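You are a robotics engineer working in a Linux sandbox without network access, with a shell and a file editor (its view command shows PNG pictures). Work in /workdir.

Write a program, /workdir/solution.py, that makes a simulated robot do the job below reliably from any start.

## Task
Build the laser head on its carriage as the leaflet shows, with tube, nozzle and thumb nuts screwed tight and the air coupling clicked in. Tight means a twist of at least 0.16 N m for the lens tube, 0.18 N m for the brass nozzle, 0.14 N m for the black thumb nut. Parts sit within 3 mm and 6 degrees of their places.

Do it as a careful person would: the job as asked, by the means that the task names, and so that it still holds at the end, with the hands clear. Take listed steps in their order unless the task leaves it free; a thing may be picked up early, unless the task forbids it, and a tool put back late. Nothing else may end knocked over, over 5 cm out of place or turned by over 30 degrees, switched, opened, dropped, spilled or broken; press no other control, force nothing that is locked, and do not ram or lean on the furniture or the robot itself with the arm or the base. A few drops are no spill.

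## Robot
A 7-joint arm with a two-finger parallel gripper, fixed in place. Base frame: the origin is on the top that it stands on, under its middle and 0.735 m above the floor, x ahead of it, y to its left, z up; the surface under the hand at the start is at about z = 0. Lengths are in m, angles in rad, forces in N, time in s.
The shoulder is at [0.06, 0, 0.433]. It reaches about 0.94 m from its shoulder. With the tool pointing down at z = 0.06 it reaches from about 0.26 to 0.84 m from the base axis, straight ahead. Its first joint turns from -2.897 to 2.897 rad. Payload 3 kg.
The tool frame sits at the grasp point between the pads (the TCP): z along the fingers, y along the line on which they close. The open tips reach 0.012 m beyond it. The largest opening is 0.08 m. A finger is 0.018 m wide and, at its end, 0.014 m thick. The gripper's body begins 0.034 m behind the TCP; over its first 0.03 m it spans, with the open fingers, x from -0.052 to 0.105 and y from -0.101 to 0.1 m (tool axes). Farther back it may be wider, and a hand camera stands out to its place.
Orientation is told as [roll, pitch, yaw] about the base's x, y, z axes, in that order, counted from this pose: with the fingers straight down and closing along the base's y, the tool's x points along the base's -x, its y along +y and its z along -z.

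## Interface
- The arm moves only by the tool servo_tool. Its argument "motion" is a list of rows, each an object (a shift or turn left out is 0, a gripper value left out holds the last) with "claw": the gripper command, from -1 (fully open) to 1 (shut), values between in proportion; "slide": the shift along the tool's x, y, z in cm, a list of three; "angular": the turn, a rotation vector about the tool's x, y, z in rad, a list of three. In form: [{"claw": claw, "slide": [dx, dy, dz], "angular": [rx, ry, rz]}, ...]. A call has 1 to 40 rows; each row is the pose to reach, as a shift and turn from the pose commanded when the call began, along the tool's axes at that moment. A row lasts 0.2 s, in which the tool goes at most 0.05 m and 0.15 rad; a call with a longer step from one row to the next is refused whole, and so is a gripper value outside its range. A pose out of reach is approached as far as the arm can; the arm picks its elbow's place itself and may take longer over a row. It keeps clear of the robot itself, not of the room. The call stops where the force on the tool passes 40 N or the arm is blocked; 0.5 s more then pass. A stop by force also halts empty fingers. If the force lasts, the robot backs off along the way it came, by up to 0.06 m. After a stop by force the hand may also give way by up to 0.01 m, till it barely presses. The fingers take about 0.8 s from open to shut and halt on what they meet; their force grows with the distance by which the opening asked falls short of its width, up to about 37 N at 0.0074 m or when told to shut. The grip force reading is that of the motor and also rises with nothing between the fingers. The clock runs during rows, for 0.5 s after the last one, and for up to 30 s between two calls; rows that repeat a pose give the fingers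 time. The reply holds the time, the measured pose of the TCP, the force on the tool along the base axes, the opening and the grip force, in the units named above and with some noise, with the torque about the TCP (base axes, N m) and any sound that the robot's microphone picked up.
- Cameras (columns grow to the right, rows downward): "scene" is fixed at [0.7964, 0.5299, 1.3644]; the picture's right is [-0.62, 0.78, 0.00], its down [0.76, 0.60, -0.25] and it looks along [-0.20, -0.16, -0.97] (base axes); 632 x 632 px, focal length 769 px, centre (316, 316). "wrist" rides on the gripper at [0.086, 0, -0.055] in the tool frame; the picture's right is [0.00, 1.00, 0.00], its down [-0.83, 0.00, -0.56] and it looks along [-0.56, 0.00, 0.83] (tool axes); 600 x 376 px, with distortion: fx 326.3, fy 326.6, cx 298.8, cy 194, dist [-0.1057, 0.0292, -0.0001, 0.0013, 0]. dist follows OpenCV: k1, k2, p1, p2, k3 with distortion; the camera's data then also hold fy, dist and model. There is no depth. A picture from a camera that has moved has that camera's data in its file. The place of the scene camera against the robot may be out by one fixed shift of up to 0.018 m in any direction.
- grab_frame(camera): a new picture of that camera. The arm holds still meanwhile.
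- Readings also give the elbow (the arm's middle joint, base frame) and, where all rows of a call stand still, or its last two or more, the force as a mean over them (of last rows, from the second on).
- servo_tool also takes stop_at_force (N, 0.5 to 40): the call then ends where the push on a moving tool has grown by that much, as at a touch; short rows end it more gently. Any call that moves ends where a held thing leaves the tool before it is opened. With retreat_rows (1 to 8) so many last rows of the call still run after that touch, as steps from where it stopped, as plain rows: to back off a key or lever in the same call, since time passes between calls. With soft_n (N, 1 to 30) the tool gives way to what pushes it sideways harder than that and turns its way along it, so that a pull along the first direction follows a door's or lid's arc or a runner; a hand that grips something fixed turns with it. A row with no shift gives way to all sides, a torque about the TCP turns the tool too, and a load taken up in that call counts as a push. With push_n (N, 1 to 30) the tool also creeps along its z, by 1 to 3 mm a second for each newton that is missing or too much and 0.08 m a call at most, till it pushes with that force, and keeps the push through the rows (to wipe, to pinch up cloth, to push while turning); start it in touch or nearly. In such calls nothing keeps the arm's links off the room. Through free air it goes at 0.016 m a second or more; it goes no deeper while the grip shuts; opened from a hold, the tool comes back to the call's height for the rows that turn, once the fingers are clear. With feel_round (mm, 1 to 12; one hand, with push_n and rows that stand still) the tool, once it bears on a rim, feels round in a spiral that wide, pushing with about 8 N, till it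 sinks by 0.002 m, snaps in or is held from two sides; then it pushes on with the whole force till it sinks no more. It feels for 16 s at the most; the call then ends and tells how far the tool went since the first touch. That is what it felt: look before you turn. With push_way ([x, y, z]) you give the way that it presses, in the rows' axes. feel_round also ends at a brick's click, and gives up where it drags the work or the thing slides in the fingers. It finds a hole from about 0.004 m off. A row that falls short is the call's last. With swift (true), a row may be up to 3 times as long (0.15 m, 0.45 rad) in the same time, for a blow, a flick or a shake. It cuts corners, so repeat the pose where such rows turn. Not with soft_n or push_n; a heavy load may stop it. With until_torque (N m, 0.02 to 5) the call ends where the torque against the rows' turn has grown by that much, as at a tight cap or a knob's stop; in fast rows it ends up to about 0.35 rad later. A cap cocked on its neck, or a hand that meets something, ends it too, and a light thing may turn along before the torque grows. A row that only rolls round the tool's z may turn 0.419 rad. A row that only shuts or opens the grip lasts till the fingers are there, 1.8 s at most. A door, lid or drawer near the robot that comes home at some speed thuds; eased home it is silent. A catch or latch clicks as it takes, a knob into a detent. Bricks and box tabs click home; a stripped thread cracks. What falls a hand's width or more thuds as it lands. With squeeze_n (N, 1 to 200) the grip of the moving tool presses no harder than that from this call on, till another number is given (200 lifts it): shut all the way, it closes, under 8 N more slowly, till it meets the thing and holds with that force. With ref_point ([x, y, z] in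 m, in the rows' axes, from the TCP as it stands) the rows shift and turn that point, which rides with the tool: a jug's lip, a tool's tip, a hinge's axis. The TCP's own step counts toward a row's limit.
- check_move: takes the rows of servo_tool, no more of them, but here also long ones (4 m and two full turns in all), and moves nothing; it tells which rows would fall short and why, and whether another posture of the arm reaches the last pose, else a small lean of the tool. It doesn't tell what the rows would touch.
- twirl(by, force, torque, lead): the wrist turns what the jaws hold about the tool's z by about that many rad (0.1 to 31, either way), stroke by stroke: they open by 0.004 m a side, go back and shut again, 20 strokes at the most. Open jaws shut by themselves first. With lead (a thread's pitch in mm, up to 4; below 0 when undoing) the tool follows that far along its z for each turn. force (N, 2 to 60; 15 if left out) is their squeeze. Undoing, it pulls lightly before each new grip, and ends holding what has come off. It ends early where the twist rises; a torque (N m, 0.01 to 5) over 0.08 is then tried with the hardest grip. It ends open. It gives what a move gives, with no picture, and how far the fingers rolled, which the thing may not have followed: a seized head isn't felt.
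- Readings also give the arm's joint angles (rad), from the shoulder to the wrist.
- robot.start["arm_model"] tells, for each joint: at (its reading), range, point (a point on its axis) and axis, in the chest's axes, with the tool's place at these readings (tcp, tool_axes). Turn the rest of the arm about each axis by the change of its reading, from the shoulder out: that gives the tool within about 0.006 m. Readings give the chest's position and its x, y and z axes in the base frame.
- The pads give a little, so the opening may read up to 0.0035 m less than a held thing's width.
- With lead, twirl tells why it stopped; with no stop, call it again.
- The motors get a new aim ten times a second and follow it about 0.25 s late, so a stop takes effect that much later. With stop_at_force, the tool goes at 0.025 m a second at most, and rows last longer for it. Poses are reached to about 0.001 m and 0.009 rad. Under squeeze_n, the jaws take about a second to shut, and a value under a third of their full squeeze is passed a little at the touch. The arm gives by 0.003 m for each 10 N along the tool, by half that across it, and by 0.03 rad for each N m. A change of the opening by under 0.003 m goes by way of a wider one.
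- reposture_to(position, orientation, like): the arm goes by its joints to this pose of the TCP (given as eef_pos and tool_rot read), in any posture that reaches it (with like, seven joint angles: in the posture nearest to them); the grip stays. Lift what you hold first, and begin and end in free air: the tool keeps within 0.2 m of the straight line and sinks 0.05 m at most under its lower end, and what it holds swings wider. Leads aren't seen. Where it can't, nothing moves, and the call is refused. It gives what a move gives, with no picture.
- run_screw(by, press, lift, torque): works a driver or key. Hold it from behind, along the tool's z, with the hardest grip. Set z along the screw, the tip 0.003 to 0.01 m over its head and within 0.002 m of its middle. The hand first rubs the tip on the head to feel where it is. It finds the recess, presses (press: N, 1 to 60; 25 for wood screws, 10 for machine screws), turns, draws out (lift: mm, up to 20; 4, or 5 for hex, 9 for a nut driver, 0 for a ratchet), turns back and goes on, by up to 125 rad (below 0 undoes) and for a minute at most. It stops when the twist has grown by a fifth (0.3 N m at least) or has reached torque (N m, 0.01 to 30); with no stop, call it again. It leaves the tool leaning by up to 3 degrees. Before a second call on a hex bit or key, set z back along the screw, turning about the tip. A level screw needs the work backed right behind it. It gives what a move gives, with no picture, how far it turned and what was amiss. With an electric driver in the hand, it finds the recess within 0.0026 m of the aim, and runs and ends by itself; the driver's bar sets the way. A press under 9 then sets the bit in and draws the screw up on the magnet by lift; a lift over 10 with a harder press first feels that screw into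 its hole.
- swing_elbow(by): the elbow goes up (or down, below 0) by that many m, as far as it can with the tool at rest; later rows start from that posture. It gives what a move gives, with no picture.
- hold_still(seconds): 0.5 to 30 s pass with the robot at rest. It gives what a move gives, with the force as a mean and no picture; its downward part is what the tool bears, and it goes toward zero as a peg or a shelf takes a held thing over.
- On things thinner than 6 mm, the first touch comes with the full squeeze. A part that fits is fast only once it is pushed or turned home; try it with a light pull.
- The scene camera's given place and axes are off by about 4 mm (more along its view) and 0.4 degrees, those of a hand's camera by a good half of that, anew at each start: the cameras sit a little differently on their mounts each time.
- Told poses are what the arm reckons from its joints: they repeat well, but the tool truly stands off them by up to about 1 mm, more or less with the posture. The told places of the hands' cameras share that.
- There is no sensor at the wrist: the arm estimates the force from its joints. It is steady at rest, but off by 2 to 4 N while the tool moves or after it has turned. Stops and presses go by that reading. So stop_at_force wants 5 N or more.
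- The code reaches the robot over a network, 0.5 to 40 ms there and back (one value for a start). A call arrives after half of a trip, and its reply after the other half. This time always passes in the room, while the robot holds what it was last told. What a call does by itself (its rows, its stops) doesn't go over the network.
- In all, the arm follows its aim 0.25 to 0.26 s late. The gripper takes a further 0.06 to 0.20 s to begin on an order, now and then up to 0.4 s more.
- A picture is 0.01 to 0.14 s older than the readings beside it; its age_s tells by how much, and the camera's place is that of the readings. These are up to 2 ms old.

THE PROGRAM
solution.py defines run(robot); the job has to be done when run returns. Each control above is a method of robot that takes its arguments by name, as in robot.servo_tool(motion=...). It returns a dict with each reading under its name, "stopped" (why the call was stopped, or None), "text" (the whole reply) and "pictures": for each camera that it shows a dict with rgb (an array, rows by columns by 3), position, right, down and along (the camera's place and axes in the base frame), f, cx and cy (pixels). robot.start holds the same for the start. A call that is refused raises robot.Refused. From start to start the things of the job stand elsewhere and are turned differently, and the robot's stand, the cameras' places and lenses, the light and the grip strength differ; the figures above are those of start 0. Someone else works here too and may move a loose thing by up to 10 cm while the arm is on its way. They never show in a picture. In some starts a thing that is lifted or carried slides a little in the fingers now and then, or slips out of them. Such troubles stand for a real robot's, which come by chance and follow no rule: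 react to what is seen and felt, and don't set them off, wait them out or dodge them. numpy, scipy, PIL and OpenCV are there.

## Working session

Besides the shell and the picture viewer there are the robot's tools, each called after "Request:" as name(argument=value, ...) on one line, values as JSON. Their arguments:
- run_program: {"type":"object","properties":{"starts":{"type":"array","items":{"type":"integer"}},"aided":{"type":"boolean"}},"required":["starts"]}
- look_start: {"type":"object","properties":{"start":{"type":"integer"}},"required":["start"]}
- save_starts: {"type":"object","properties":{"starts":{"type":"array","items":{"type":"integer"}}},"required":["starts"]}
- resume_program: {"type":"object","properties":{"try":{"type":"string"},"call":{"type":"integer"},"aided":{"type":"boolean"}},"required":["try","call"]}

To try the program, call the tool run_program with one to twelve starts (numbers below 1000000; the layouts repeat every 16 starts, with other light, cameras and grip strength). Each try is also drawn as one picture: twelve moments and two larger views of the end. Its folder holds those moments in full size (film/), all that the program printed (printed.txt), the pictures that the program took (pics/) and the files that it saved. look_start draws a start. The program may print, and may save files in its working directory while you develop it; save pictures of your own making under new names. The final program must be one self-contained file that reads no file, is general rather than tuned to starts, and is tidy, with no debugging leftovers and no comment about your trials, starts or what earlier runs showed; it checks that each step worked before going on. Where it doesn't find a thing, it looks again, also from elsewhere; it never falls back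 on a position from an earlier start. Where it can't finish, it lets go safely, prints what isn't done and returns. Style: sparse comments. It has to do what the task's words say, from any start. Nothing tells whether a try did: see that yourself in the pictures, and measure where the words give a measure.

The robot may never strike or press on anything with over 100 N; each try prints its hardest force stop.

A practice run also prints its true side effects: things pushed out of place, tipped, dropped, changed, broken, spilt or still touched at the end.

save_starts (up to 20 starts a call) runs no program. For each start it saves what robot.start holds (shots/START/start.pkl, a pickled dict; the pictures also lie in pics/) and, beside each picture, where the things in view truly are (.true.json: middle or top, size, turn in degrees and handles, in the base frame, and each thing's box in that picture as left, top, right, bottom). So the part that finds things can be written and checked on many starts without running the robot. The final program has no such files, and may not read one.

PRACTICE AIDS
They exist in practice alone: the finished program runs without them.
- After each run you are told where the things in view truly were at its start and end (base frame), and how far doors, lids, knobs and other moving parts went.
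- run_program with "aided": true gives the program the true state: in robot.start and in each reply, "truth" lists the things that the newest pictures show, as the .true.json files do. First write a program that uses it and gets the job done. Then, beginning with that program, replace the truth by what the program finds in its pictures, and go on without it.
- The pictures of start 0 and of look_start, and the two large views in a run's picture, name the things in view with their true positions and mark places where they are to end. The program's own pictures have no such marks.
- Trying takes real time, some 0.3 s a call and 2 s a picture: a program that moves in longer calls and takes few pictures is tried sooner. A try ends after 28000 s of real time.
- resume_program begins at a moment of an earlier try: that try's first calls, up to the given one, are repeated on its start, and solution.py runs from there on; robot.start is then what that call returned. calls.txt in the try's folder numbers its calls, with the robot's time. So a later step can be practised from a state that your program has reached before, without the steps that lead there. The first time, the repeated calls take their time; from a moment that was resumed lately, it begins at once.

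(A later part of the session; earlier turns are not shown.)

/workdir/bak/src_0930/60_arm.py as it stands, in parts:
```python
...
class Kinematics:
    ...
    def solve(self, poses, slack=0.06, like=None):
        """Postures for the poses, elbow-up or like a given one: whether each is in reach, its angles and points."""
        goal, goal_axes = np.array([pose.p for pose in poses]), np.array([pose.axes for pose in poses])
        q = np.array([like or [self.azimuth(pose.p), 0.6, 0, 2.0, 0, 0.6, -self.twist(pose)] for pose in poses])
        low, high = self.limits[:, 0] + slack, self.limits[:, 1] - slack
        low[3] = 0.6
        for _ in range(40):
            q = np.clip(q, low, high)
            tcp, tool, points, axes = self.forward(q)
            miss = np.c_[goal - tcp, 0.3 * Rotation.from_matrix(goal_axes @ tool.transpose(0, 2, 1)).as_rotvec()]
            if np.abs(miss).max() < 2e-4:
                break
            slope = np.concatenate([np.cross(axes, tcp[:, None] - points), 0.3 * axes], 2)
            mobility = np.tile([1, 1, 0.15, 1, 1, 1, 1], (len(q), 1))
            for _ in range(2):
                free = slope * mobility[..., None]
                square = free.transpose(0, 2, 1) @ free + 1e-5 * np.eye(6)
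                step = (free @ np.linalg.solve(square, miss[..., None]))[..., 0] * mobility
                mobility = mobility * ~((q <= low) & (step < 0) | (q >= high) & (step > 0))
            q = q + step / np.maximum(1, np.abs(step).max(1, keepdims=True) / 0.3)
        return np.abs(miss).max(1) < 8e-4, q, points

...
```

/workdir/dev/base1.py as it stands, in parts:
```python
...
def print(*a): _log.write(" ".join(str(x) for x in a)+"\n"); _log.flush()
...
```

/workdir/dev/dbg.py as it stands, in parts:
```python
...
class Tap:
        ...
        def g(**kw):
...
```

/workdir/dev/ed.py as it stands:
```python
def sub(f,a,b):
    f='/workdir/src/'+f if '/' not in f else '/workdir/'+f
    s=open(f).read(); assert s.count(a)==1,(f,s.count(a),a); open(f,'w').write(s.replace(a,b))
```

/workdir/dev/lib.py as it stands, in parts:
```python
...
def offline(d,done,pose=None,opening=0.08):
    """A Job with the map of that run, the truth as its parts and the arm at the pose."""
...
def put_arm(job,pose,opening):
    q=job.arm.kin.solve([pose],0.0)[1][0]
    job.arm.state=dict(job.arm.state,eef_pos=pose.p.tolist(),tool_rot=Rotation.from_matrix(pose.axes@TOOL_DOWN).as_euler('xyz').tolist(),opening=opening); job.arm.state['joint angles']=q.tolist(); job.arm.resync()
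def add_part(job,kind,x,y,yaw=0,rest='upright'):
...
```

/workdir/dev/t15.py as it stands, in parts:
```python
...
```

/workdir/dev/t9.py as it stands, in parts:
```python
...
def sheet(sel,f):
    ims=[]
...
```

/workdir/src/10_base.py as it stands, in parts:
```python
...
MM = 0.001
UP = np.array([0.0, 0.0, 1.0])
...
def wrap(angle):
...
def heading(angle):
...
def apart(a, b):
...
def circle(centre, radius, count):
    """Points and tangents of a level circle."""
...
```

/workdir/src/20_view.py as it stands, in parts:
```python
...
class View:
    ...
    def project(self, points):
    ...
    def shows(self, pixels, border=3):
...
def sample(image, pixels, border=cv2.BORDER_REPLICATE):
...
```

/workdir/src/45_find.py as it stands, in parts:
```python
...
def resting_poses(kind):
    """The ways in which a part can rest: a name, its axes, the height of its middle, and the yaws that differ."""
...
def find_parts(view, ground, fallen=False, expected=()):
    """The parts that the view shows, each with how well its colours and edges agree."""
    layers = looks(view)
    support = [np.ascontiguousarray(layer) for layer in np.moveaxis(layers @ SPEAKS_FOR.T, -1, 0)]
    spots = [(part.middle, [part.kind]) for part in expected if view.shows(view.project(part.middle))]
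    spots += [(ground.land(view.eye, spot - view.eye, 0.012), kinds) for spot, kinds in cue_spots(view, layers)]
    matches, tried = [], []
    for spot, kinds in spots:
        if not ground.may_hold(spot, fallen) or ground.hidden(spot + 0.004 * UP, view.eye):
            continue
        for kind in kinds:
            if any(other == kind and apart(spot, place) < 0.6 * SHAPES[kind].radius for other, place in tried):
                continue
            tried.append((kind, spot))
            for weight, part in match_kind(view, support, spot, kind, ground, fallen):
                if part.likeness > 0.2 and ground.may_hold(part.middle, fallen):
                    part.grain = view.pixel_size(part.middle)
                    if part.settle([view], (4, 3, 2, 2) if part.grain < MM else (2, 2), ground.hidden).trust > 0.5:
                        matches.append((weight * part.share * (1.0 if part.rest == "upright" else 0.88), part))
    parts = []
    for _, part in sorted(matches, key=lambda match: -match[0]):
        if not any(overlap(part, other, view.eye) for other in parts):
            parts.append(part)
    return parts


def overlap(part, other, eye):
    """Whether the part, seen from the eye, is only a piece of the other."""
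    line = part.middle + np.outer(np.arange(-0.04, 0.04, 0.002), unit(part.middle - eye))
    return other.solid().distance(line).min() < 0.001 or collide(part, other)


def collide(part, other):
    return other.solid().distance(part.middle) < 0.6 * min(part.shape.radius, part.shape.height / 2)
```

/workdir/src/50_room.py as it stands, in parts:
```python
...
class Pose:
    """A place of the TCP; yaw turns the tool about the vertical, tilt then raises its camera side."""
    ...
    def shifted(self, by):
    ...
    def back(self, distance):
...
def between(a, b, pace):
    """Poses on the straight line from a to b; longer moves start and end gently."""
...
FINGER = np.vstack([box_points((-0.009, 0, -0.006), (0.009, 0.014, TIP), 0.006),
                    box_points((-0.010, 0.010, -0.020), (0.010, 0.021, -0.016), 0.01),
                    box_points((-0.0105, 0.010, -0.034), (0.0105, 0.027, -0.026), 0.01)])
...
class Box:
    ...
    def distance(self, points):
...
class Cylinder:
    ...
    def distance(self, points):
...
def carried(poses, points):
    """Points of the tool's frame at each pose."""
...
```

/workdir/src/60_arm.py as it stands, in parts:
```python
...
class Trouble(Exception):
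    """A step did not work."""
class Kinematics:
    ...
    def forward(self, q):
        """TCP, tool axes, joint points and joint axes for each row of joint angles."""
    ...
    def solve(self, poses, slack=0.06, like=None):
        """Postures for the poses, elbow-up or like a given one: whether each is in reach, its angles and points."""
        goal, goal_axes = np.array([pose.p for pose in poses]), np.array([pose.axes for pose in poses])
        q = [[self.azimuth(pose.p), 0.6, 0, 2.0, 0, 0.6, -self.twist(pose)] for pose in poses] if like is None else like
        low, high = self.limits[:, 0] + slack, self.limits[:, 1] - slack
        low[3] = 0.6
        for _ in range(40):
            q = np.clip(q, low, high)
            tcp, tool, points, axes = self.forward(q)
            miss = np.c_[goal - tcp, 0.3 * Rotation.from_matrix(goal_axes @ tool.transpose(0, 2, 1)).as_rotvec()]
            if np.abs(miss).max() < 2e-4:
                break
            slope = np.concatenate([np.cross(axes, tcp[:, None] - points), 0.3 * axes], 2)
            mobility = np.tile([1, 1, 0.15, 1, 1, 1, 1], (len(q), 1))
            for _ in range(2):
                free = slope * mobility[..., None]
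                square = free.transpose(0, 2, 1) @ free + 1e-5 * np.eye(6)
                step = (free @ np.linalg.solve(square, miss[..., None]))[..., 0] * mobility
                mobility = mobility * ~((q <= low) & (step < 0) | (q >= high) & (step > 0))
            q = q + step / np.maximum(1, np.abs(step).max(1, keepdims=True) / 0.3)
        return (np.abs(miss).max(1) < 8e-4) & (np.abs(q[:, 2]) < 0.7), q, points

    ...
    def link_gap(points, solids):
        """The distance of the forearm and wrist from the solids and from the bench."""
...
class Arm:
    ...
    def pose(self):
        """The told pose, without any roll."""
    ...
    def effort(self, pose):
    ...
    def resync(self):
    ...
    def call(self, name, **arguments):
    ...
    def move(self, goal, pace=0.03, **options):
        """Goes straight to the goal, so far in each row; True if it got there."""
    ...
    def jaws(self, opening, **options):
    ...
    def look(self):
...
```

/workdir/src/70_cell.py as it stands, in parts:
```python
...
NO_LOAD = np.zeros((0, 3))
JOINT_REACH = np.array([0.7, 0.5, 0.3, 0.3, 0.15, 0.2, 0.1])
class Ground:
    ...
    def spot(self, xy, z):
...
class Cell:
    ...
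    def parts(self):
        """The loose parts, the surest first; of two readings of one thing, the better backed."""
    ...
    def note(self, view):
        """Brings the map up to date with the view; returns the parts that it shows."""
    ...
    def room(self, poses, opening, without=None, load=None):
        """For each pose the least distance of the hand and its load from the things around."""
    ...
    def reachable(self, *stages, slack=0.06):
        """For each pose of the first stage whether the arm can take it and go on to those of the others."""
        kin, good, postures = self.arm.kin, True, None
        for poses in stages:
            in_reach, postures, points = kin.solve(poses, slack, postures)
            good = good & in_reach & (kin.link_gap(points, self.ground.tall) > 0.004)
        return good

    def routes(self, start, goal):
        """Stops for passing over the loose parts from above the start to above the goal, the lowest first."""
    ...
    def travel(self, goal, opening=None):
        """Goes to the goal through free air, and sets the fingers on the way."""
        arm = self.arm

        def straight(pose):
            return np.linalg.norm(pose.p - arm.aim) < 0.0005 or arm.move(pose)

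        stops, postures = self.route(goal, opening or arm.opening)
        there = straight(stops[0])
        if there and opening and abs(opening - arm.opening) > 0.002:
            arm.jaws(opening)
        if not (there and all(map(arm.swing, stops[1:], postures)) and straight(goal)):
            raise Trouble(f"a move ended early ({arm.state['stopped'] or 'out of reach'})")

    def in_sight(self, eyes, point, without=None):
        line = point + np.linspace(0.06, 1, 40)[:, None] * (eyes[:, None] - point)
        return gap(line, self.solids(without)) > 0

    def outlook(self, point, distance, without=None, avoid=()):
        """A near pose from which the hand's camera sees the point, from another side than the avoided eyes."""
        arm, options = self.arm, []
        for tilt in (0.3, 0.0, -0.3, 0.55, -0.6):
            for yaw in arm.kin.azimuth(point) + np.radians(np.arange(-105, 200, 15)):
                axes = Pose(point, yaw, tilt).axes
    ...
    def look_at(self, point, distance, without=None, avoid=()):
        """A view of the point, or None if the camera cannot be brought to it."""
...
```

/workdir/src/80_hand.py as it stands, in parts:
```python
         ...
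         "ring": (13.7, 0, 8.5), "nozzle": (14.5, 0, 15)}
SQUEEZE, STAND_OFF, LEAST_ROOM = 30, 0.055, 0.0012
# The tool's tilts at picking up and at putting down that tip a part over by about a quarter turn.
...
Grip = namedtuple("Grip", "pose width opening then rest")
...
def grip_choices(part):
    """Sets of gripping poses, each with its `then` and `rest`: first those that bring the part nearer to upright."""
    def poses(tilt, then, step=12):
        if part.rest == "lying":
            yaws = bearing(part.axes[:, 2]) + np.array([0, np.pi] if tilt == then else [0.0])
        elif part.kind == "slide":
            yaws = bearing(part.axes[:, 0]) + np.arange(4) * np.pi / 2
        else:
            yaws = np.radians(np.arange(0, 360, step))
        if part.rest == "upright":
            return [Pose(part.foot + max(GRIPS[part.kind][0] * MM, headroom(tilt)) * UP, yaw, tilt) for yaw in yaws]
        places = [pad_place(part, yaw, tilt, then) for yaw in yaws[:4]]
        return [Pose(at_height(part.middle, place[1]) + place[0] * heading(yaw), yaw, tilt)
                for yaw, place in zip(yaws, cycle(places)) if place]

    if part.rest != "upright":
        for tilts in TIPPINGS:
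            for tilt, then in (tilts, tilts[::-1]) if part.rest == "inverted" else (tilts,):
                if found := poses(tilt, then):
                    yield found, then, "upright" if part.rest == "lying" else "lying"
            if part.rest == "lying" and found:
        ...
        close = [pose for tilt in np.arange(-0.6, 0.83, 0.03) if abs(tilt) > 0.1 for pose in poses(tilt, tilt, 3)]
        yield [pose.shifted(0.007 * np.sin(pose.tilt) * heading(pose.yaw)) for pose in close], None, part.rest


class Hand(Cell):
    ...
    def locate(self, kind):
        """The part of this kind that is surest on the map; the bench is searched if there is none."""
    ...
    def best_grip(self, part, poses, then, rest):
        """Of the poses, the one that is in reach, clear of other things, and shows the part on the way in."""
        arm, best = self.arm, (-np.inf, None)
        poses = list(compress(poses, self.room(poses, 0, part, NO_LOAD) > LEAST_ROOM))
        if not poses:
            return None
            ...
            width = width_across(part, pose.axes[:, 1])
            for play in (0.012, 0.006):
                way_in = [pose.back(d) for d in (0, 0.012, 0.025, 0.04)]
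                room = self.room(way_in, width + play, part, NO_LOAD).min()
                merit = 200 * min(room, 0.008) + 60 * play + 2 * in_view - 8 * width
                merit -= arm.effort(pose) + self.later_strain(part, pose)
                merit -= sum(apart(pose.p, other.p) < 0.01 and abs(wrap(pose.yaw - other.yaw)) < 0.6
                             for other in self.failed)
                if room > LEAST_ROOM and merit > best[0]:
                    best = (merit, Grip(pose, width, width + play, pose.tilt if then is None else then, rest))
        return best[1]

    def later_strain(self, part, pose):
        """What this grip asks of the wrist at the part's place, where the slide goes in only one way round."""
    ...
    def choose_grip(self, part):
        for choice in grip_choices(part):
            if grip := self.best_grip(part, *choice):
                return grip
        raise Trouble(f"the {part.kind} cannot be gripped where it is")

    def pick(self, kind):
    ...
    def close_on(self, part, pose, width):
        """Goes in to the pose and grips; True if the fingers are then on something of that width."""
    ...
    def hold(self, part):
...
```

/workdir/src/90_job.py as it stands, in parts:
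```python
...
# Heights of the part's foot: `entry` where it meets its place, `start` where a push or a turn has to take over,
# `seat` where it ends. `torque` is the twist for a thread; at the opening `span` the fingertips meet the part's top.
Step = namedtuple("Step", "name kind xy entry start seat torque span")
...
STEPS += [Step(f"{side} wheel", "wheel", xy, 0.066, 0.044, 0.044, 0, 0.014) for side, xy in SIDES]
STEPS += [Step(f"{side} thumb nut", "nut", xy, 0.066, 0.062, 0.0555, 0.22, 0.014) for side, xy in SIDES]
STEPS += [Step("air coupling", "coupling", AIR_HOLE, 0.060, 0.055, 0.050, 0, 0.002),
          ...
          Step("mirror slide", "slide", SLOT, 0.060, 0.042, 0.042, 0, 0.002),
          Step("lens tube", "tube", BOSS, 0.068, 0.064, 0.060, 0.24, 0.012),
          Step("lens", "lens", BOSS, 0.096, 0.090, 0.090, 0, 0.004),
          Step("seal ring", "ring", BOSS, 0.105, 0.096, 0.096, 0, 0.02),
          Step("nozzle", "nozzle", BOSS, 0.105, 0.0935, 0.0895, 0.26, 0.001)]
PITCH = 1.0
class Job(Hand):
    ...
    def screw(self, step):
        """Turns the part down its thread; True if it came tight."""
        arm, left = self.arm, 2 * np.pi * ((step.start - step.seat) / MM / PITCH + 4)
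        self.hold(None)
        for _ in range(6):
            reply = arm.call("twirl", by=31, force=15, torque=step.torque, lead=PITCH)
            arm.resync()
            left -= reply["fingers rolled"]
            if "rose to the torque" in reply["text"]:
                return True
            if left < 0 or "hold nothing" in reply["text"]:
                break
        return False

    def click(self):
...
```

```bash
cd /workdir && cp -r src bak/src_1200 && for s in 12 25 27; do echo "== $s"; grep -E "^(MAP|STEP)" runs/016_start$s/log.txt | cut -c1-700 | sed -n '1p;$p'; tail -8 runs/016_start$s/log.txt | cut -c1-260; done; cd dev; python t15.py
```

```text
== 12
MAP [0.4789 0.1856 0.    ] 180.1587959764463 [-0.0008 -0.0017  0.0017  0.0025 -0.0015 -0.0011] True slide(0.677 0.273 t1.07 v1.50) spacer(0.564 0.289 t1.09 v1.50) wheel(0.397 0.292 t1.15 v1.50) coupling(0.248 0.195 t1.12 v1.50) ring(0.719 0.130 t1.09 v1.50) lens(0.590 0.161 t1.06 v1.50) spacer(0.575 0.241 t1.04 v1.50) nozzle(0.362 0.207 t0.91 v1.50) tube(0.460 0.067 t1.05 v1.50) nut(0.201 0.253 t1.09 v1.50) nut(0.364 0.134 t1.09 v1.50) pointer/inverted(0.399 0.071 t1.30 v1.20) wheel(0.162 0.053 t1.08 v0.63)
STEP right wheel call 79
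  ! pick Trouble the wheel cannot be gripped where it is
  ! choose_grip Trouble the wheel cannot be gripped where it is
  ! pick Trouble the wheel cannot be gripped where it is
  ! choose_grip Trouble the wheel cannot be gripped where it is
  ! pick Trouble the wheel cannot be gripped where it is
  ! install Trouble the wheel cannot be gripped where it is
  #80 servo 31 {'stop_at_force': 10} 186.4 [0.5156, 0.2186, 0.2402] [0.005, 0.002, 1.403] F [0.4, -0.2, -0.1] o 0.0141 0.1 q [0.2, 0.0, 2.4, -0.0, 0.6, -0.9] 
END cpu 57.043905475
== 25
MAP [0.3845 0.2929 0.    ] 225.0277612160054 [ 0.      0.0002  0.0019 -0.0016  0.0019 -0.0002] True nozzle(0.444 0.441 t1.23 v1.50) wheel(0.278 0.233 t1.13 v1.50) tube(0.359 0.471 t1.10 v1.50) wheel(0.212 0.386 t1.01 v1.50) nut(0.334 0.385 t0.98 v1.50) coupling(0.540 0.369 t1.19 v1.50) ring(0.585 0.329 t1.12 v1.48) spacer(0.200 0.100 t1.14 v1.18) slide(0.490 0.591 t1.00 v1.01) pointer(0.453 0.237 t0.87 v0.89) lens(0.599 0.524 t1.20 v0.65) nut(0.115 0.395 t1.09 v0.54) spacer(0.345 -0.063 t0.98 v0.43)
STEP right spacer call 46
  ! travel Trouble there is no clear way
  ! pick Trouble there is no clear way
  grip spacer [ 0.345  -0.0633  0.0163] upright tw 37 tilt -0.50 open 0.028 then -0.50 upright
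  ! travel Trouble there is no clear way
  ! pick Trouble there is no clear way
  ! install Trouble there is no clear way
  #47 servo 31 {'stop_at_force': 10} 127.6 [0.3875, 0.3426, 0.2402] [-0.002, -0.003, -2.709] F [-0.7, -1.4, -0.9] o 0.0121 0.1 q [0.1, 0.2, 2.5, -0.0, 0.5, -2.7] 
END cpu 43.348962017
== 27
MAP [0.4577 0.2243 0.    ] 225.02278620052547 [ 0.0007 -0.0017  0.0002  0.0012  0.0027 -0.0061] True wheel(0.342 0.318 t1.20 v1.50) nozzle(0.367 0.410 t1.18 v1.50) lens(0.498 0.406 t1.03 v1.50) nut(0.417 0.095 t1.12 v1.50) wheel(0.299 0.212 t0.96 v1.50) ring(0.595 0.516 t1.07 v1.50) nut(0.255 0.164 t1.19 v1.50) spacer(0.226 0.368 t1.06 v1.41) coupling(0.491 0.080 t1.08 v1.11) slide(0.623 0.474 t1.01 v1.03) tube(0.592 0.187 t1.05 v0.83) pointer(0.183 -0.042 t1.15 v0.60) spacer(0.175 0.142 t0.94 v0.57)
STEP pointer call 181
  ! pick Trouble reposture_to was refused (it found no way there; nothing moved)
  grip pointer [ 0.1831 -0.0415  0.032 ] upright tw 31 tilt 0.50 open 0.024 then 0.50 upright
  REFUSED reposture_to {'position': [0.2089235555107413, -0.03604369320207691, 0.08026704090397052], 'orientation': [0.0, 0.5, 0.20943951023931953], 'like': [-0.2767305234955368, 0.3856214062027842, -0.030527262923009713, 2.9813891662118515, -0.819735607355001
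  ! travel Trouble reposture_to was refused (it found no way there; nothing moved)
  ! pick Trouble reposture_to was refused (it found no way there; nothing moved)
  ! install Trouble reposture_to was refused (it found no way there; nothing moved)
  #186 servo 32 {'stop_at_force': 10} 659.4 [0.2135, -0.0355, 0.1128] [0.002, 0.501, 0.209] F [-0.4, 0.6, -0.3] o 0.0241 0.0 q [0.2, 0.4, 3.0, -0.8, 0.5, 0.3] ["out of reach, approached as far as the arm can: row 7 (row 7: the arm would meet the robot's body; 
END cpu 52.968926635
566
wheel e 0 s 0.000 room -2.8 True tw 152 tilt -0.62 z 0.017 [(np.float64(-2.8), 0), (np.float64(-1.0), 8), (np.float64(8.8), 1)]
wheel e 0 s -0.021 room 0.1 True tw 126 tilt -0.62 z 0.017 [(np.float64(0.1), 0), (np.float64(0.2), 4), (np.float64(1.9), 3)]
wheel e 0 s 0.021 room 1.7 True tw -54 tilt 0.66 z 0.016 [(np.float64(1.7), 3), (np.float64(2.1), 0), (np.float64(4.1), 8)]
wheel e 0.004 s 0.000 room 0.2 True tw 149 tilt -0.62 z 0.017 [(np.float64(0.2), 0), (np.float64(6.3), 8), (np.float64(8.3), 4)]
wheel e 0.004 s -0.021 room 3.4 True tw 131 tilt -0.62 z 0.017 [(np.float64(3.4), 0), (np.float64(6.9), 4), (np.float64(7.9), 3)]
wheel e 0.004 s 0.021 room 5.0 True tw -52 tilt 0.66 z 0.016 [(np.float64(5.0), 8), (np.float64(5.6), 3), (np.float64(5.8), 0)]
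wheel e 0.008 s 0.000 room 4.0 True tw 150 tilt -0.62 z 0.017 [(np.float64(4.2), 0), (np.float64(6.6), 8), (np.float64(8.5), 4)]
wheel e 0.008 s -0.021 room 4.7 True tw 132 tilt -0.58 z 0.016 [(np.float64(4.7), 0), (np.float64(7.8), 4), (np.float64(9.5), 8)]
wheel e 0.008 s 0.021 room 5.3 True tw -51 tilt 0.66 z 0.016 [(np.float64(5.3), 8), (np.float64(7.5), 1), (np.float64(7.8), 2)]
pointer e 0 s 0.000 room 11.8 True tw 200 tilt -0.62 z 0.025 [(np.float64(13.2), 0), (np.float64(14.2), 1), (np.float64(17.0), 8)]
pointer e 0 s -0.030 room 17.0 True tw 49 tilt 0.82 z 0.025 [(np.float64(17.3), 2), (np.float64(18.7), 0), (np.float64(24.8), 1)]
pointer e 0 s 0.030 room 14.3 True tw -135 tilt -0.58 z 0.025 [(np.float64(14.3), 0), (np.float64(16.8), 8), (np.float64(26.3), 3)]
pointer e 0.004 s 0.000 room 14.6 True tw 199 tilt -0.58 z 0.025 [(np.float64(14.6), 0), (np.float64(15.7), 1), (np.float64(16.5), 8)]
pointer e 0.004 s -0.030 room 17.0 True tw 51 tilt 0.82 z 0.025 [(np.float64(17.5), 0), (np.float64(21.5), 2), (np.float64(28.8), 3)]
pointer e 0.004 s 0.030 room 16.5 True tw 224 tilt -0.54 z 0.025 [(np.float64(16.5), 0), (np.float64(17.7), 8), (np.float64(28.5), 3)]
pointer e 0.008 s 0.000 room 16.0 True tw 199 tilt -0.54 z 0.025 [(np.float64(16.0), 0), (np.float64(17.2), 1), (np.float64(18.1), 8)]
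pointer e 0.008 s -0.030 room 19.4 True tw 50 tilt 0.78 z 0.025 [(np.float64(19.4), 0), (np.float64(21.1), 2), (np.float64(29.1), 1)]
pointer e 0.008 s 0.030 room 18.6 True tw 220 tilt -0.54 z 0.025 [(np.float64(18.6), 8), (np.float64(19.4), 0), (np.float64(30.9), 1)]
```

```bash
cd /workdir && grep -n "twirl" runs/016_start2/log.txt | cut -c1-520 | head -8; echo; grep -n "twirl" runs/016_start29/log.txt | cut -c1-460 | head -12
```

```text
162:  #110 twirl 0 {'by': 31, 'force': 15, 'torque': 0.22, 'lead': 1.0} 256.4 [0.2815, 0.5216, 0.0808] [0.0, 0.011, -1.319] F [0.4, -2.8, -1.0] o 0.0367 0.0 q [0.8, -0.3, 2.1, 0.6, 0.4, 2.1] ['fingers rolled: 20.071', 'strokes: 7']
163:  #111 twirl 0 {'by': 31, 'force': 15, 'torque': 0.22, 'lead': 1.0} 315.7 [0.2813, 0.5219, 0.0779] [0.002, 0.007, -1.321] F [0.8, -3.7, -0.1] o 0.0357 0.0 q [0.8, -0.3, 2.0, 0.6, 0.4, 2.1] ['fingers rolled: 15.708', 'strokes: 6']
164:  #112 twirl 0 {'by': 31, 'force': 15, 'torque': 0.22, 'lead': 1.0} 375.7 [0.2816, 0.5219, 0.0761] [0.004, 0.001, -0.175] F [-0.7, -2.9, 0.5] o 0.0355 0.1 q [0.7, -0.1, 2.1, 0.2, 0.3, 1.2] ['fingers rolled: 10.838', 'strokes: 6', 'stopped: the twist at the wrist rose to the torque asked for']
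210:  #144 twirl 0 {'by': 31, 'force': 15, 'torque': 0.22, 'lead': 1.0} 487.6 [0.2275, 0.4684, 0.0738] [-0.002, -0.004, -1.321] F [-0.2, -1.8, -0.1] o 0.0369 0.1 q [0.7, -0.3, 2.3, 0.6, 0.3, 2.1] ['fingers rolled: 16.93', 'strokes: 6']
211:  #145 twirl 0 {'by': 31, 'force': 15, 'torque': 0.22, 'lead': 1.0} 547.7 [0.2276, 0.4681, 0.0708] [-0.014, -0.009, -1.33] F [0.2, -1.9, 0.9] o 0.0369 0.1 q [0.7, -0.3, 2.3, 0.6, 0.3, 2.1] ['fingers rolled: 15.708', 'strokes: 6']
212:  #146 twirl 0 {'by': 31, 'force': 15, 'torque': 0.22, 'lead': 1.0} 611.5 [0.2276, 0.4682, 0.0697] [-0.009, 0.0, -1.33] F [0.8, -2.4, 0.3] o 0.0364 0.0 q [0.7, -0.2, 2.3, 0.6, 0.3, 2.1] ['fingers rolled: 15.708', 'strokes: 6']
213:  #147 twirl 0 {'by': 31, 'force': 15, 'torque': 0.22, 'lead': 1.0} 678.2 [0.2278, 0.4678, 0.0698] [-0.009, 0.002, -1.348] F [2.1, -1.0, 0.9] o 0.0376 0.1 q [0.7, -0.2, 2.3, 0.6, 0.3, 2.1] ['fingers rolled: 15.708', 'strokes: 6']
214:  #148 twirl 0 {'by': 31, 'force': 15, 'torque': 0.22, 'lead': 1.0} 745.5 [0.2279, 0.4671, 0.0698] [-0.01, 0.003, -1.354] F [-0.6, -2.0, 0.9] o 0.0375 0.0 q [0.7, -0.2, 2.3, 0.7, 0.3, 2.1] ['fingers rolled: 15.708', 'strokes: 6']

176:  #119 twirl 0 {'by': 31, 'force': 15, 'torque': 0.22, 'lead': 1.0} 287.3 [0.4508, -0.2803, 0.0732] [-0.002, 0.011, 3.035] F [-4.9, -3.8, -6.5] o 0.0372 0.0 q [0.7, -0.5, 2.3, 1.1, 0.4, 1.9] ['fingers rolled: 20.246', 'strokes: 7']
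177:  #120 twirl 0 {'by': 31, 'force': 15, 'torque': 0.22, 'lead': 1.0} 351.8 [0.4513, -0.2808, 0.071] [0.005, 0.007, 3.019] F [-6.7, -4.5, -6.0] o 0.0369 0.1 q [0.7, -0.5, 2.3, 1.1, 0.4, 1.9] ['fingers rolled: 15.708', 'strokes: 6']
178:  #121 twirl 0 {'by': 31, 'force': 15, 'torque': 0.22, 'lead': 1.0} 378.8 [0.4503, -0.281, 0.0701] [0.007, 0.001, -2.484] F [-3.1, -3.1, -5.8] o 0.0369 0.0 q [0.7, -0.4, 2.3, 0.9, 0.3, 1.2] ['fingers rolled: 2.496', 'strokes: 3', 'stopped: the twist at the wrist rose to the torque asked for']
225:  #154 twirl 0 {'by': 31, 'force': 15, 'torque': 0.22, 'lead': 1.0} 494.8 [0.3971, -0.227, 0.0729] [-0.003, -0.005, 3.042] F [-0.3, -2.2, -6.7] o 0.0369 0.1 q [0.6, -0.4, 2.5, 1.2, 0.2, 1.8] ['fingers rolled: 19.024', 'strokes: 7']
226:  #155 twirl 0 {'by': 31, 'force': 15, 'torque': 0.22, 'lead': 1.0} 556.7 [0.397, -0.2273, 0.0689] [-0.01, -0.01, 3.017] F [-1.2, -2.8, -6.8] o 0.0361 0.1 q [0.6, -0.4, 2.5, 1.2, 0.3, 1.8] ['fingers rolled: 15.708', 'strokes: 6']
227:  #156 twirl 0 {'by': 31, 'force': 15, 'torque': 0.22, 'lead': 1.0} 604.7 [0.3971, -0.2271, 0.0686] [-0.005, 0.007, -1.138] F [1.6, -0.2, -3.8] o 0.0369 0.1 q [0.6, -0.1, 2.5, 0.6, 0.1, 0.0] ['fingers rolled: 7.261', 'strokes: 5', 'stopped: the twist at the wrist rose to the torque asked for']
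357:  #246 twirl 0 {'by': 31, 'force': 15, 'torque': 0.24, 'lead': 1.0} 828.1 [0.3818, -0.2965, 0.0907] [-0.002, 0.0, 3.03] F [-1.3, -1.3, -1.3] o 0.0452 0.0 q [0.6, -0.5, 2.4, 1.0, 0.3, 1.8] ['fingers rolled: 18.151', 'strokes: 7']
358:  #247 twirl 0 {'by': 31, 'force': 15, 'torque': 0.24, 'lead': 1.0} 891.0 [0.3817, -0.2963, 0.09] [0.0, 0.009, -1.318] F [0.1, -1.0, -1.9] o 0.0448 0.1 q [0.5, -0.2, 2.5, 0.6, 0.2, 0.1] ['fingers rolled: 10.577', 'strokes: 6', 'stopped: the twist at the wrist rose to the torque asked for']
444:  #306 twirl 0 {'by': 31, 'force': 15, 'torque': 0.26, 'lead': 1.0} 1050.0 [0.3818, -0.2965, 0.1054] [-0.002, -0.007, 3.037] F [-3.4, -0.1, -2.1] o 0.0536 0.1 q [0.6, -0.5, 2.5, 0.9, 0.3, 1.8] ['fingers rolled: 17.628', 'strokes: 7']
445:  #307 twirl 0 {'by': 31, 'force': 15, 'torque': 0.26, 'lead': 1.0} 1110.0 [0.3817, -0.296, 0.1039] [-0.004, -0.007, -1.09] F [-2.9, -0.8, -3.0] o 0.0528 0.2 q [0.5, -0.2, 2.5, 0.4, 0.2, 0.0] ['fingers rolled: 7.697', 'strokes: 6', 'stopped: the twist at the wrist rose to the torque asked for']
```

```bash
cd /workdir/dev && cat > t17.py <<'E'
from lib import *
job=offline('runs/016_start25',1); g=job.ground
put_arm(job,Pose([0.3875,0.3426,0.09],-2.709),0.012)
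p=add_part(job,'spacer',0.345,-0.063); add_part(job,'pointer',0.453,0.237)
print('in frame',(p.middle-g.origin)@g.frame, 'sheet mid',(g.sheet.middle-g.origin)@g.frame, g.sheet.distance(p.middle), g.wall.distance(p.middle))
grip=job.choose_grip(p); print(grip.pose.p,grip.pose.yaw,grip.pose.tilt)
goal=grip.pose.back(STAND_OFF); arm=job.arm; kin=arm.kin; start=arm.pose
print(job.room([goal],0.028),job.room([start],0.012))
last=kin.solve([goal],0.02)[1]; print(last)
for stops in job.routes(start,goal):
    risen, first, _ = kin.solve(stops[:1], 0.0, [arm.state["joint angles"]])
    in_reach, postures, _ = kin.solve(stops[1:], 0.02)
    in_reach[-1:], postures[-1:], _ = kin.solve(stops[-1:], 0.02, last)
    path = np.vstack([np.linspace(a, b, 2 + int(np.abs(b - a) @ JOINT_REACH / 0.02)) for a, b in zip(np.vstack([first, postures]), postures)])
    tcp, axes, points, _ = kin.forward(path); swung = list(map(Frame, tcp, axes))
    print(len(stops),stops[-1].p,risen,in_reach,'low %.3f'%carried(swung,FINGER)[...,2].min(),'room %.3f %.3f'%(job.room(swung,0.028).min(),job.room(between(stops[-1],goal,0.015),0.028).min()),'link %.3f'%kin.link_gap(points,g.tall).min())
E
python t17.py; cat ../src/30_carriage.py | sed -n 1,30p
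```

```text
in frame [0.2797 0.2236 0.005 ] sheet mid [0.022  0.2835 0.1066] 0.03971519351769484 0.1363855934739282
[ 0.345  -0.063   0.0163] 0.4188790204786391 -0.5
[0.0422] [0.012]
[[-0.5122  0.4741  0.1135  2.7579  2.488   0.53   -3.3407]]
2 [ 0.3209 -0.0737  0.0648] [ True] [ True] low 0.048 room -0.050 0.042 link -0.025
2 [ 0.3208 -0.0738  0.0648] [ True] [ True] low 0.048 room -0.050 0.042 link -0.025
2 [ 0.3209 -0.0737  0.0798] [ True] [ True] low 0.059 room -0.050 0.042 link -0.021
2 [ 0.3133 -0.0771  0.0798] [ True] [ True] low 0.059 room -0.050 0.042 link -0.021
2 [ 0.3209 -0.0737  0.0998] [ True] [ True] low 0.075 room -0.050 0.042 link -0.013
2 [ 0.3033 -0.0816  0.0998] [ True] [ True] low 0.074 room -0.050 0.034 link -0.014
2 [ 0.3209 -0.0737  0.1248] [ True] [ True] low 0.103 room -0.046 0.042 link -0.002
2 [ 0.2909 -0.0871  0.1248] [ True] [ True] low 0.102 room -0.042 0.029 link -0.003
2 [ 0.3209 -0.0737  0.1648] [ True] [ True] low 0.149 room -0.032 0.042 link 0.019
2 [ 0.2709 -0.096   0.1648] [ True] [False] low 0.141 room -0.033 0.011 link 0.009
2 [ 0.3209 -0.0737  0.2348] [ True] [False] low 0.220 room -0.006 0.042 link 0.043
2 [ 0.236  -0.1116  0.2348] [ True] [False] low 0.220 room -0.061 -0.016 link -0.017
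2 [ 0.3209 -0.0737  0.3348] [ True] [False] low 0.320 room -0.034 0.042 link 0.018
2 [ 0.186  -0.1338  0.3348] [ True] [False] low 0.278 room -0.051 -0.034 link -0.007
4 [ 0.3209 -0.0737  0.0648] [ True] [ True  True  True] low 0.049 room -0.050 0.042 link -0.014
4 [ 0.3208 -0.0738  0.0648] [ True] [ True  True  True] low 0.049 room -0.050 0.042 link -0.014
4 [ 0.3209 -0.0737  0.0798] [ True] [ True  True  True] low 0.062 room -0.050 0.042 link -0.008
4 [ 0.3133 -0.0771  0.0798] [ True] [ True  True  True] low 0.061 room -0.050 0.042 link -0.008
4 [ 0.3209 -0.0737  0.0998] [ True] [ True  True  True] low 0.079 room -0.050 0.042 link 0.001
4 [ 0.3033 -0.0816  0.0998] [ True] [ True  True  True] low 0.079 room -0.050 0.034 link 0.000
4 [ 0.3209 -0.0737  0.1248] [ True] [ True  True  True] low 0.107 room -0.040 0.042 link 0.013
4 [ 0.2909 -0.0871  0.1248] [ True] [ True  True  True] low 0.106 room -0.041 0.029 link 0.012
4 [ 0.3209 -0.0737  0.1648] [ True] [ True  True  True] low 0.150 room -0.024 0.042 link 0.033
4 [ 0.2709 -0.096   0.1648] [ True] [ True  True False] low 0.141 room -0.033 0.011 link 0.023
4 [ 0.3209 -0.0737  0.2348] [ True] [ True  True False] low 0.220 room 0.020 0.042 link 0.067
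4 [ 0.236  -0.1116  0.2348] [ True] [ True  True False] low 0.219 room -0.040 -0.016 link 0.019
4 [ 0.3209 -0.0737  0.3348] [ True] [ True  True False] low 0.319 room -0.001 0.042 link 0.054
4 [ 0.186  -0.1338  0.3348] [ True] [ True  True False] low 0.278 room -0.048 -0.034 link 0.012

# ---------------------------------------------------------------- the carriage
# Its frame: origin on the bench under its middle, x to the right and y to the back as the leaflet draws it.

BASE = octagon(0.085, -0.0795, 0.0795, 0.0095, 0.008)
PLATE = octagon(0.064, -0.056, 0.058, 0.009, 0.0335)
BLOCK = octagon(0.058, 0.0, 0.052, 0.003, 0.060)
STUDS = [(-0.038, -0.034), (0.038, -0.034)]
SLOT, BOSS, POINTER_HOLE, AIR_HOLE = (-0.044, 0.026), (0.0, 0.026), (0.044, 0.039), (0.044, 0.013)
STUD_TOP = 0.066
CAMERA_SPREAD = np.array([0.003, 0.003, 0.004, 0.004, 0.004, 0.004])


def carriage_outline(eye, bare=True):
    """The carriage's edges that show from the eye."""
    pieces = []
    for corners, only_far in ((BASE, True), (PLATE, True), (BLOCK, False)):
        points, tangents = along_edges(corners, 0.004)
        far = ((eye - points) * np.cross(tangents, UP)).sum(1) < 0
        pieces.append((points[far | (not only_far)], tangents[far | (not only_far)]))
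    pieces += [circle((a * 0.074, b * 0.066, 0.0083), 0.005, 16) for a in (-1, 1) for b in (-1, 1)]
    if bare:
        pieces.append(circle((*BOSS, 0.068), 0.007, 24))
    points, tangents = (np.vstack(z) for z in zip(*pieces))
    hidden = behind_box(points, eye, (-0.059, -0.001, 0.034), (0.059, 0.053, 0.0595)) & (points[:, 2] < 0.05)
    hidden |= behind_box(points, eye, (-0.066, -0.058, 0.02), (0.066, 0.06, 0.034)) & (points[:, 2] < 0.02)
    return points[~hidden], tangents[~hidden]


def fit_carriage(views, pose, spread, reaches, fix=None, fix_spread=None, bare=True):
```

View /workdir/runs/016_start25/film.png

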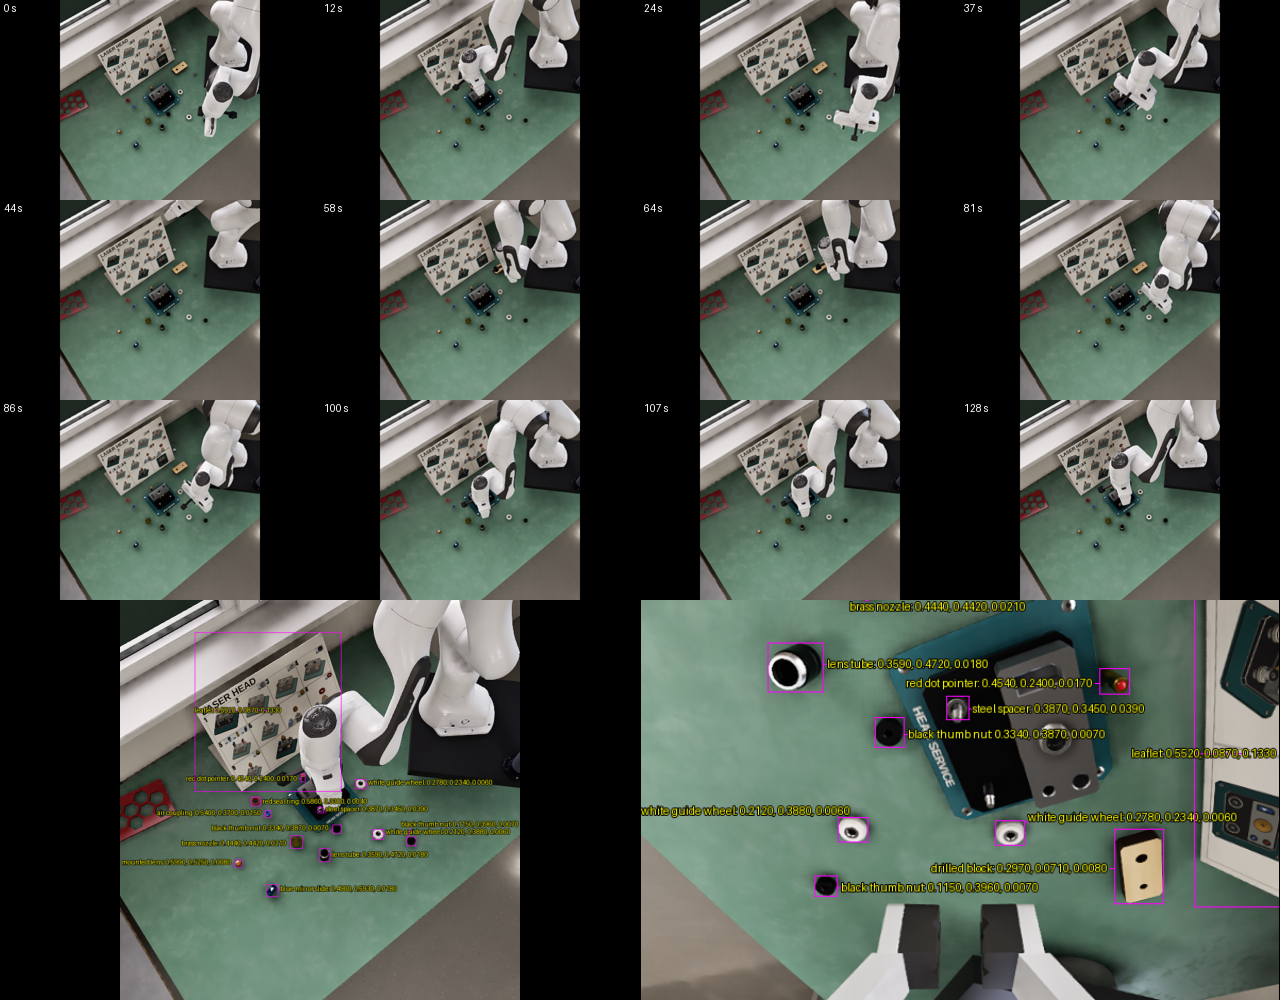

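```bash
cd /workdir/dev && cat > e1.py <<'E'
from ed import sub
sub('60_arm.py',"return (np.abs(miss).max(1) < 8e-4) & (np.abs(q[:, 2]) < 0.7), q, points","return np.abs(miss).max(1) < 8e-4, q, points")
sub('70_cell.py',"good = good & in_reach & (kin.link_gap(points, self.ground.tall) > 0.004)",
 "good = good & in_reach & (np.abs(postures[:, 2]) < 0.7) & (kin.link_gap(points, self.ground.tall) > 0.004)")
sub('80_hand.py',"SQUEEZE, STAND_OFF, LEAST_ROOM = 30, 0.055, 0.0012","SQUEEZE, STAND_OFF, LEAST_ROOM, WIDEST = 30, 0.055, 0.002, 0.08")
sub('80_hand.py','''        yield [pose.shifted(0.007 * np.sin(pose.tilt) * heading(pose.yaw)) for pose in close], None, part.rest
''','''        close = [pose.shifted(0.007 * np.sin(pose.tilt) * heading(pose.yaw)) for pose in close]
        yield close, None, part.rest
        # In a corner the hand stands to one side, and the closing fingers draw the part out.
        for aside in (0.4, 1.0):
            aside *= WIDEST / 2 - part.shape.radius - 0.0035
            yield [pose.shifted(side * aside * pose.axes[:, 1]) for pose in close for side in (-1, 1)], None, part.rest
''')
sub('80_hand.py','''        poses = list(compress(poses, self.room(poses, 0, part, NO_LOAD) > LEAST_ROOM))
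''','''        poses = [pose for pose in poses if self.failures(pose, 0.25) < 2]
        poses = poses and list(compress(poses, self.room(poses, 0, part, NO_LOAD) > LEAST_ROOM))
''')
sub('80_hand.py','''            for play in (0.012, 0.006):
                way_in = [pose.back(d) for d in (0, 0.012, 0.025, 0.04)]
                room = self.room(way_in, width + play, part, NO_LOAD).min()
                merit = 200 * min(room, 0.008) + 60 * play + 2 * in_view - 8 * width
                merit -= arm.effort(pose) + self.later_strain(part, pose)
                merit -= sum(apart(pose.p, other.p) < 0.01 and abs(wrap(pose.yaw - other.yaw)) < 0.6
                             for other in self.failed)
                if room > LEAST_ROOM and merit > best[0]:
                    best = (merit, Grip(pose, width, width + play, pose.tilt if then is None else then, rest))
        return best[1]
''','''            span = width + 2 * abs((part.middle - pose.p) @ pose.axes[:, 1])
            way_in = [pose.back(d) for d in (0, 0.012, 0.025, 0.04)]
            cost = arm.effort(pose) + self.later_strain(part, pose) + self.failures(pose, 0.6) + 8 * width
            for opening in (min(span + 0.012, WIDEST), span + 0.006):
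                room = min(self.room(way_in, opening, part, NO_LOAD).min(),
                           self.room([pose], (width + span) / 2, part, NO_LOAD)[0])
                merit = 200 * min(room, 0.008) + 60 * (opening - span) + 2 * in_view - cost
                if room > LEAST_ROOM and merit > best[0]:
                    best = (merit, Grip(pose, width, opening, pose.tilt if then is None else then, rest))
        return best[1]

    def failures(self, pose, angle):
        """How often a grip within that angle of this one has failed."""
        return sum(apart(pose.p, other.p) < 0.01 and abs(wrap(pose.yaw - other.yaw)) < angle
                   and abs(pose.tilt - other.tilt) < 0.4 * angle for other in self.failed)
''')
sub('80_hand.py','''        for choice in grip_choices(part):
            if grip := self.best_grip(part, *choice):
                return grip
        raise Trouble(f"the {part.kind} cannot be gripped where it is")
''','''        return next(filter(None, (self.best_grip(part, *choice) for choice in grip_choices(part))), None)

    def approach(self, part):
        """Brings the open hand before the part; returns the grip that is planned, or None if there is none."""
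        for _ in range(15):
            grip = self.choose_grip(part)
            if not grip:
                break
            try:
                self.travel(grip.pose.back(STAND_OFF), grip.opening)
                return grip
            except Trouble:
                self.failed += 2 * [grip.pose]
        return None
''')
sub('80_hand.py','''        arm = self.arm
        for _ in range(10):
            part = self.locate(kind)
            grip = self.choose_grip(part)
            self.travel(grip.pose.back(STAND_OFF), grip.opening)
            seen = [other for other in self.note(arm.look()) if other.kind == kind and other.trust > 0.65
                    and other.rest == part.rest and apart(other.middle, part.middle) < 0.012]
            if not seen:
                self.failed.append(grip.pose)
                part.votes -= 0.3
                continue
            part, planned = seen[0], grip
            grip = self.choose_grip(part)
            if abs(wrap(grip.pose.yaw - planned.pose.yaw)) + abs(grip.pose.tilt - planned.pose.tilt) > 0.3:
                continue
            if grip.opening != planned.opening:
                arm.jaws(grip.opening)
            if arm.move(grip.pose.back(0.04), 0.01) and self.close_on(part, grip.pose, grip.width):
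                return grip
            self.failed.append(grip.pose)
''','''        arm, eyes = self.arm, []
        for _ in range(10):
            part = self.locate(kind)
            planned = self.approach(part)
            if not planned:
                part.votes -= 0.3
                if view := self.look_at(part.middle, 0.16, part, eyes):
                    eyes.append(view.eye)
                    self.note(view)
                continue
            seen = [other for other in self.note(arm.look()) if other.kind == kind and other.trust > 0.65
                    and other.rest == part.rest and apart(other.middle, part.middle) < 0.012]
            if not seen:
                self.failed.append(planned.pose)
                part.votes -= 0.3
                continue
            part, grip = seen[0], self.choose_grip(seen[0])
            if not grip or abs(wrap(grip.pose.yaw - planned.pose.yaw)) + abs(grip.pose.tilt - planned.pose.tilt) > 0.3:
                continue
            if abs(grip.opening - planned.opening) > 0.001:
                arm.jaws(grip.opening)
            if arm.move(grip.pose.back(0.04), 0.01) and self.close_on(part, grip.pose, grip.width):
                return grip
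            self.failed.append(grip.pose)
''')
sub('45_find.py','''    for _, part in sorted(matches, key=lambda match: -match[0]):
        if not any(overlap(part, other, view.eye) for other in parts):
            parts.append(part)
    return parts
''','''    for _, part in sorted(matches, key=lambda match: -match[0]):
        if not any(overlap(part, other, view.eye) for other in parts):
            parts.append(part)
            if part.kind == "pointer" and part.rest != "lying" and part.grain < MM:
                read_dot(part, view, layers)
    return parts


def read_dot(pointer, view, layers):
    """Tells by the red dot which way up a standing pointer is."""
    pixels = view.project(circle(pointer.middle + pointer.shape.height / 2 * UP, 0.0015, 8)[0])
    if view.shows(pixels).all():
        red = np.median(sample(layers[..., 2].copy(), pixels[None])) > 0.4
        pointer.rest, pointer.axes = resting_poses("pointer")[0 if red else 1][:2]
''')
# screwing
sub('90_job.py',"`seat` where it ends. `torque` is the twist for a thread;","`seat` where it ends. `torque` is the twist that makes a thread tight;")
sub('90_job.py',''' at the opening `span` the fingertips meet the part's top.''','''
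# at the opening `span` the fingertips meet the part's top.''')
sub('90_job.py',"0.0555, 0.22, 0.014","0.0555, 0.14, 0.014")
sub('90_job.py',"0.060, 0.24, 0.012","0.060, 0.16, 0.012")
sub('90_job.py',"0.0895, 0.26, 0.001","0.0895, 0.18, 0.001")
sub('90_job.py','''        arm, left = self.arm, 2 * np.pi * ((step.start - step.seat) / MM / PITCH + 4)
        self.hold(None)
        for _ in range(6):
            reply = arm.call("twirl", by=31, force=15, torque=step.torque, lead=PITCH)
            arm.resync()
            left -= reply["fingers rolled"]
            if "rose to the torque" in reply["text"]:
                return True
            if left < 0 or "hold nothing" in reply["text"]:
                break
        return False
''','''        arm, margins = self.arm, [1.8, 1.6, 1.4]
        self.hold(None)
        for squeeze in [15] + 7 * [28]:
            before = arm.tcp[2]
            text = self.twirl(step, 1, force=squeeze, torque=margins[0] * step.torque)
            if "rose to the torque" in text:
                return True
            if before - arm.tcp[2] < 0.0005:
                margins.pop(0)
            if not margins or "hold nothing" in text:
                break
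            arm.move(Pose(self.ground.spot(step.xy, arm.tcp[2]), arm.pose.yaw))
        return False

    def twirl(self, step, sense, **options):
        text = self.arm.call("twirl", by=31 * sense, lead=PITCH * sense, **options)["text"]
        self.arm.resync()
        return text
''')
E
python e1.py; grep -h "twirl" ../runs/01[789]_*/log.txt ../runs/020_*/log.txt | grep "'by': -" | cut -c1-420 | head -12
```

```text
(no output)
```

```bash
cd /workdir && ls runs/017_start12 runs/018_start31 runs/019_start29 runs/020_start30 | head -50; grep -h "twirl" runs/01[789]_*/log.txt runs/020_*/log.txt | cut -c1-380 | head -30
```

```text
runs/017_start12:
calls.txt
film
film.png
log.txt
pics
printed.txt
probe.pkl
solution.py

runs/018_start31:
calls.txt
film
film.png
g0001.pkl
g0008.pkl
g0011.pkl
g0014.pkl
g0017.pkl
g0020.pkl
g0023.pkl
g0026.pkl
g0029.pkl
g0032.pkl
g0035.pkl
g0038.pkl
g0041.pkl
g0044.pkl
log.txt
pics
printed.txt
solution.py

runs/019_start29:
calls.txt
film
film.png
g0001.pkl
g0008.pkl
g0011.pkl
g0014.pkl
g0017.pkl
g0020.pkl
g0023.pkl
g0026.pkl
g0029.pkl
g0032.pkl
g0035.pkl
g0038.pkl
g0041.pkl
```

```bash
cd /workdir && for r in 018_start31 019_start29 020_start30; do echo == $r; grep -v "servo\|picture" runs/$r/log.txt | cut -c1-420 | sed -E 's/\[[-0-9., ]*\] F \[[-0-9., ]*\]//; s/ q \[[-0-9., ]*\]//' | head -14; done
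```

```text
== 018_start31
Y0 [(161.0, 0.062)]
  #3 hold_ 0 {'seconds': 1} 399.2 [0.5676, 0.2702, 0.0701]  o 0.0357 0.1 
FREE [0.12, -0.27, 0.04]
  #5 hold_ 0 {'seconds': 1} 401.9 [0.568, 0.2701, 0.0702]  o 0.0228 41.2 
SHUT [0.13, -0.27, 0.02] 41.2
T 0 1.349 [0.08, -0.35, 0.2]  
T 1 1.332 [0.11, -0.25, 0.21] [(160.0, 0.062)] 
T 2 1.321 [0.04, -0.22, 0.25]  
T 3 1.302 [0.1, -0.27, 0.3] [(158.0, 0.062)] 
T 4 1.291 [0.04, -0.16, 0.28]  
T 5 1.278 [0.13, -0.21, 0.32] [(158.0, 0.062)] 
T 6 1.259 [0.09, -0.24, 0.3]  
T 7 1.241 [0.17, -0.21, 0.22] [(158.0, 0.062)] 
T 8 1.231 [0.15, -0.16, 0.26]  
== 019_start29
Y0 [(13.0, 0.11)]
  #3 hold_ 0 {'seconds': 1} 1114.5 [0.3816, -0.296, 0.1039]  o 0.0528 0.1 
FREE [-0.39, -0.21, -0.21]
  #5 hold_ 0 {'seconds': 1} 1117.4 [0.3816, -0.296, 0.1039]  o 0.0338 43.1 
SHUT [-0.34, -0.23, -0.19] 43.1
T 0 -0.098 [-0.4, -0.28, 0.01]  
T 1 -0.108 [-0.33, -0.26, 0.0] [(12.0, 0.11)] 
T 2 -0.12 [-0.41, -0.24, 0.05]  
T 3 -0.141 [-0.31, -0.24, 0.02] [(10.0, 0.11)] 
T 4 -0.152 [-0.26, -0.19, 0.02]  
T 5 -0.166 [-0.41, -0.18, 0.11] [(8.0, 0.11)] 
T 6 -0.187 [-0.35, -0.13, 0.05]  
T 7 -0.197 [-0.34, -0.1, 0.07] [(7.0, 0.11)] 
T 8 -0.213 [-0.4, -0.04, 0.11]  
== 020_start30
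Y0 [(21.0, 0.078)]
  #3 hold_ 0 {'seconds': 1} 849.1 [0.5305, 0.1104, 0.0895]  o 0.0449 0.0 
FREE [-0.08, -0.08, 0.08]
  #5 hold_ 0 {'seconds': 1} 852.0 [0.5303, 0.1104, 0.0895]  o 0.0289 23.3 
SHUT [0.02, -0.05, 0.07] 23.3
T 0 1.594 [0.09, -0.01, 0.25]  
T 1 1.578 [-0.07, -0.11, 0.31] [(20.0, 0.078)] 
T 2 1.562 [0.01, -0.07, 0.36]  
T 3 1.548 [-0.05, 0.03, 0.31] [(18.0, 0.078)] 
T 4 1.532 [-0.08, 0.01, 0.26]  
T 5 1.517 [-0.18, 0.15, 0.27] [(16.0, 0.078)] 
T 6 1.503 [-0.19, 0.04, 0.34]  
T 7 1.49 [-0.2, -0.06, 0.38] [(15.0, 0.078)] 
T 8 1.473 [-0.19, -0.03, 0.33]  
```

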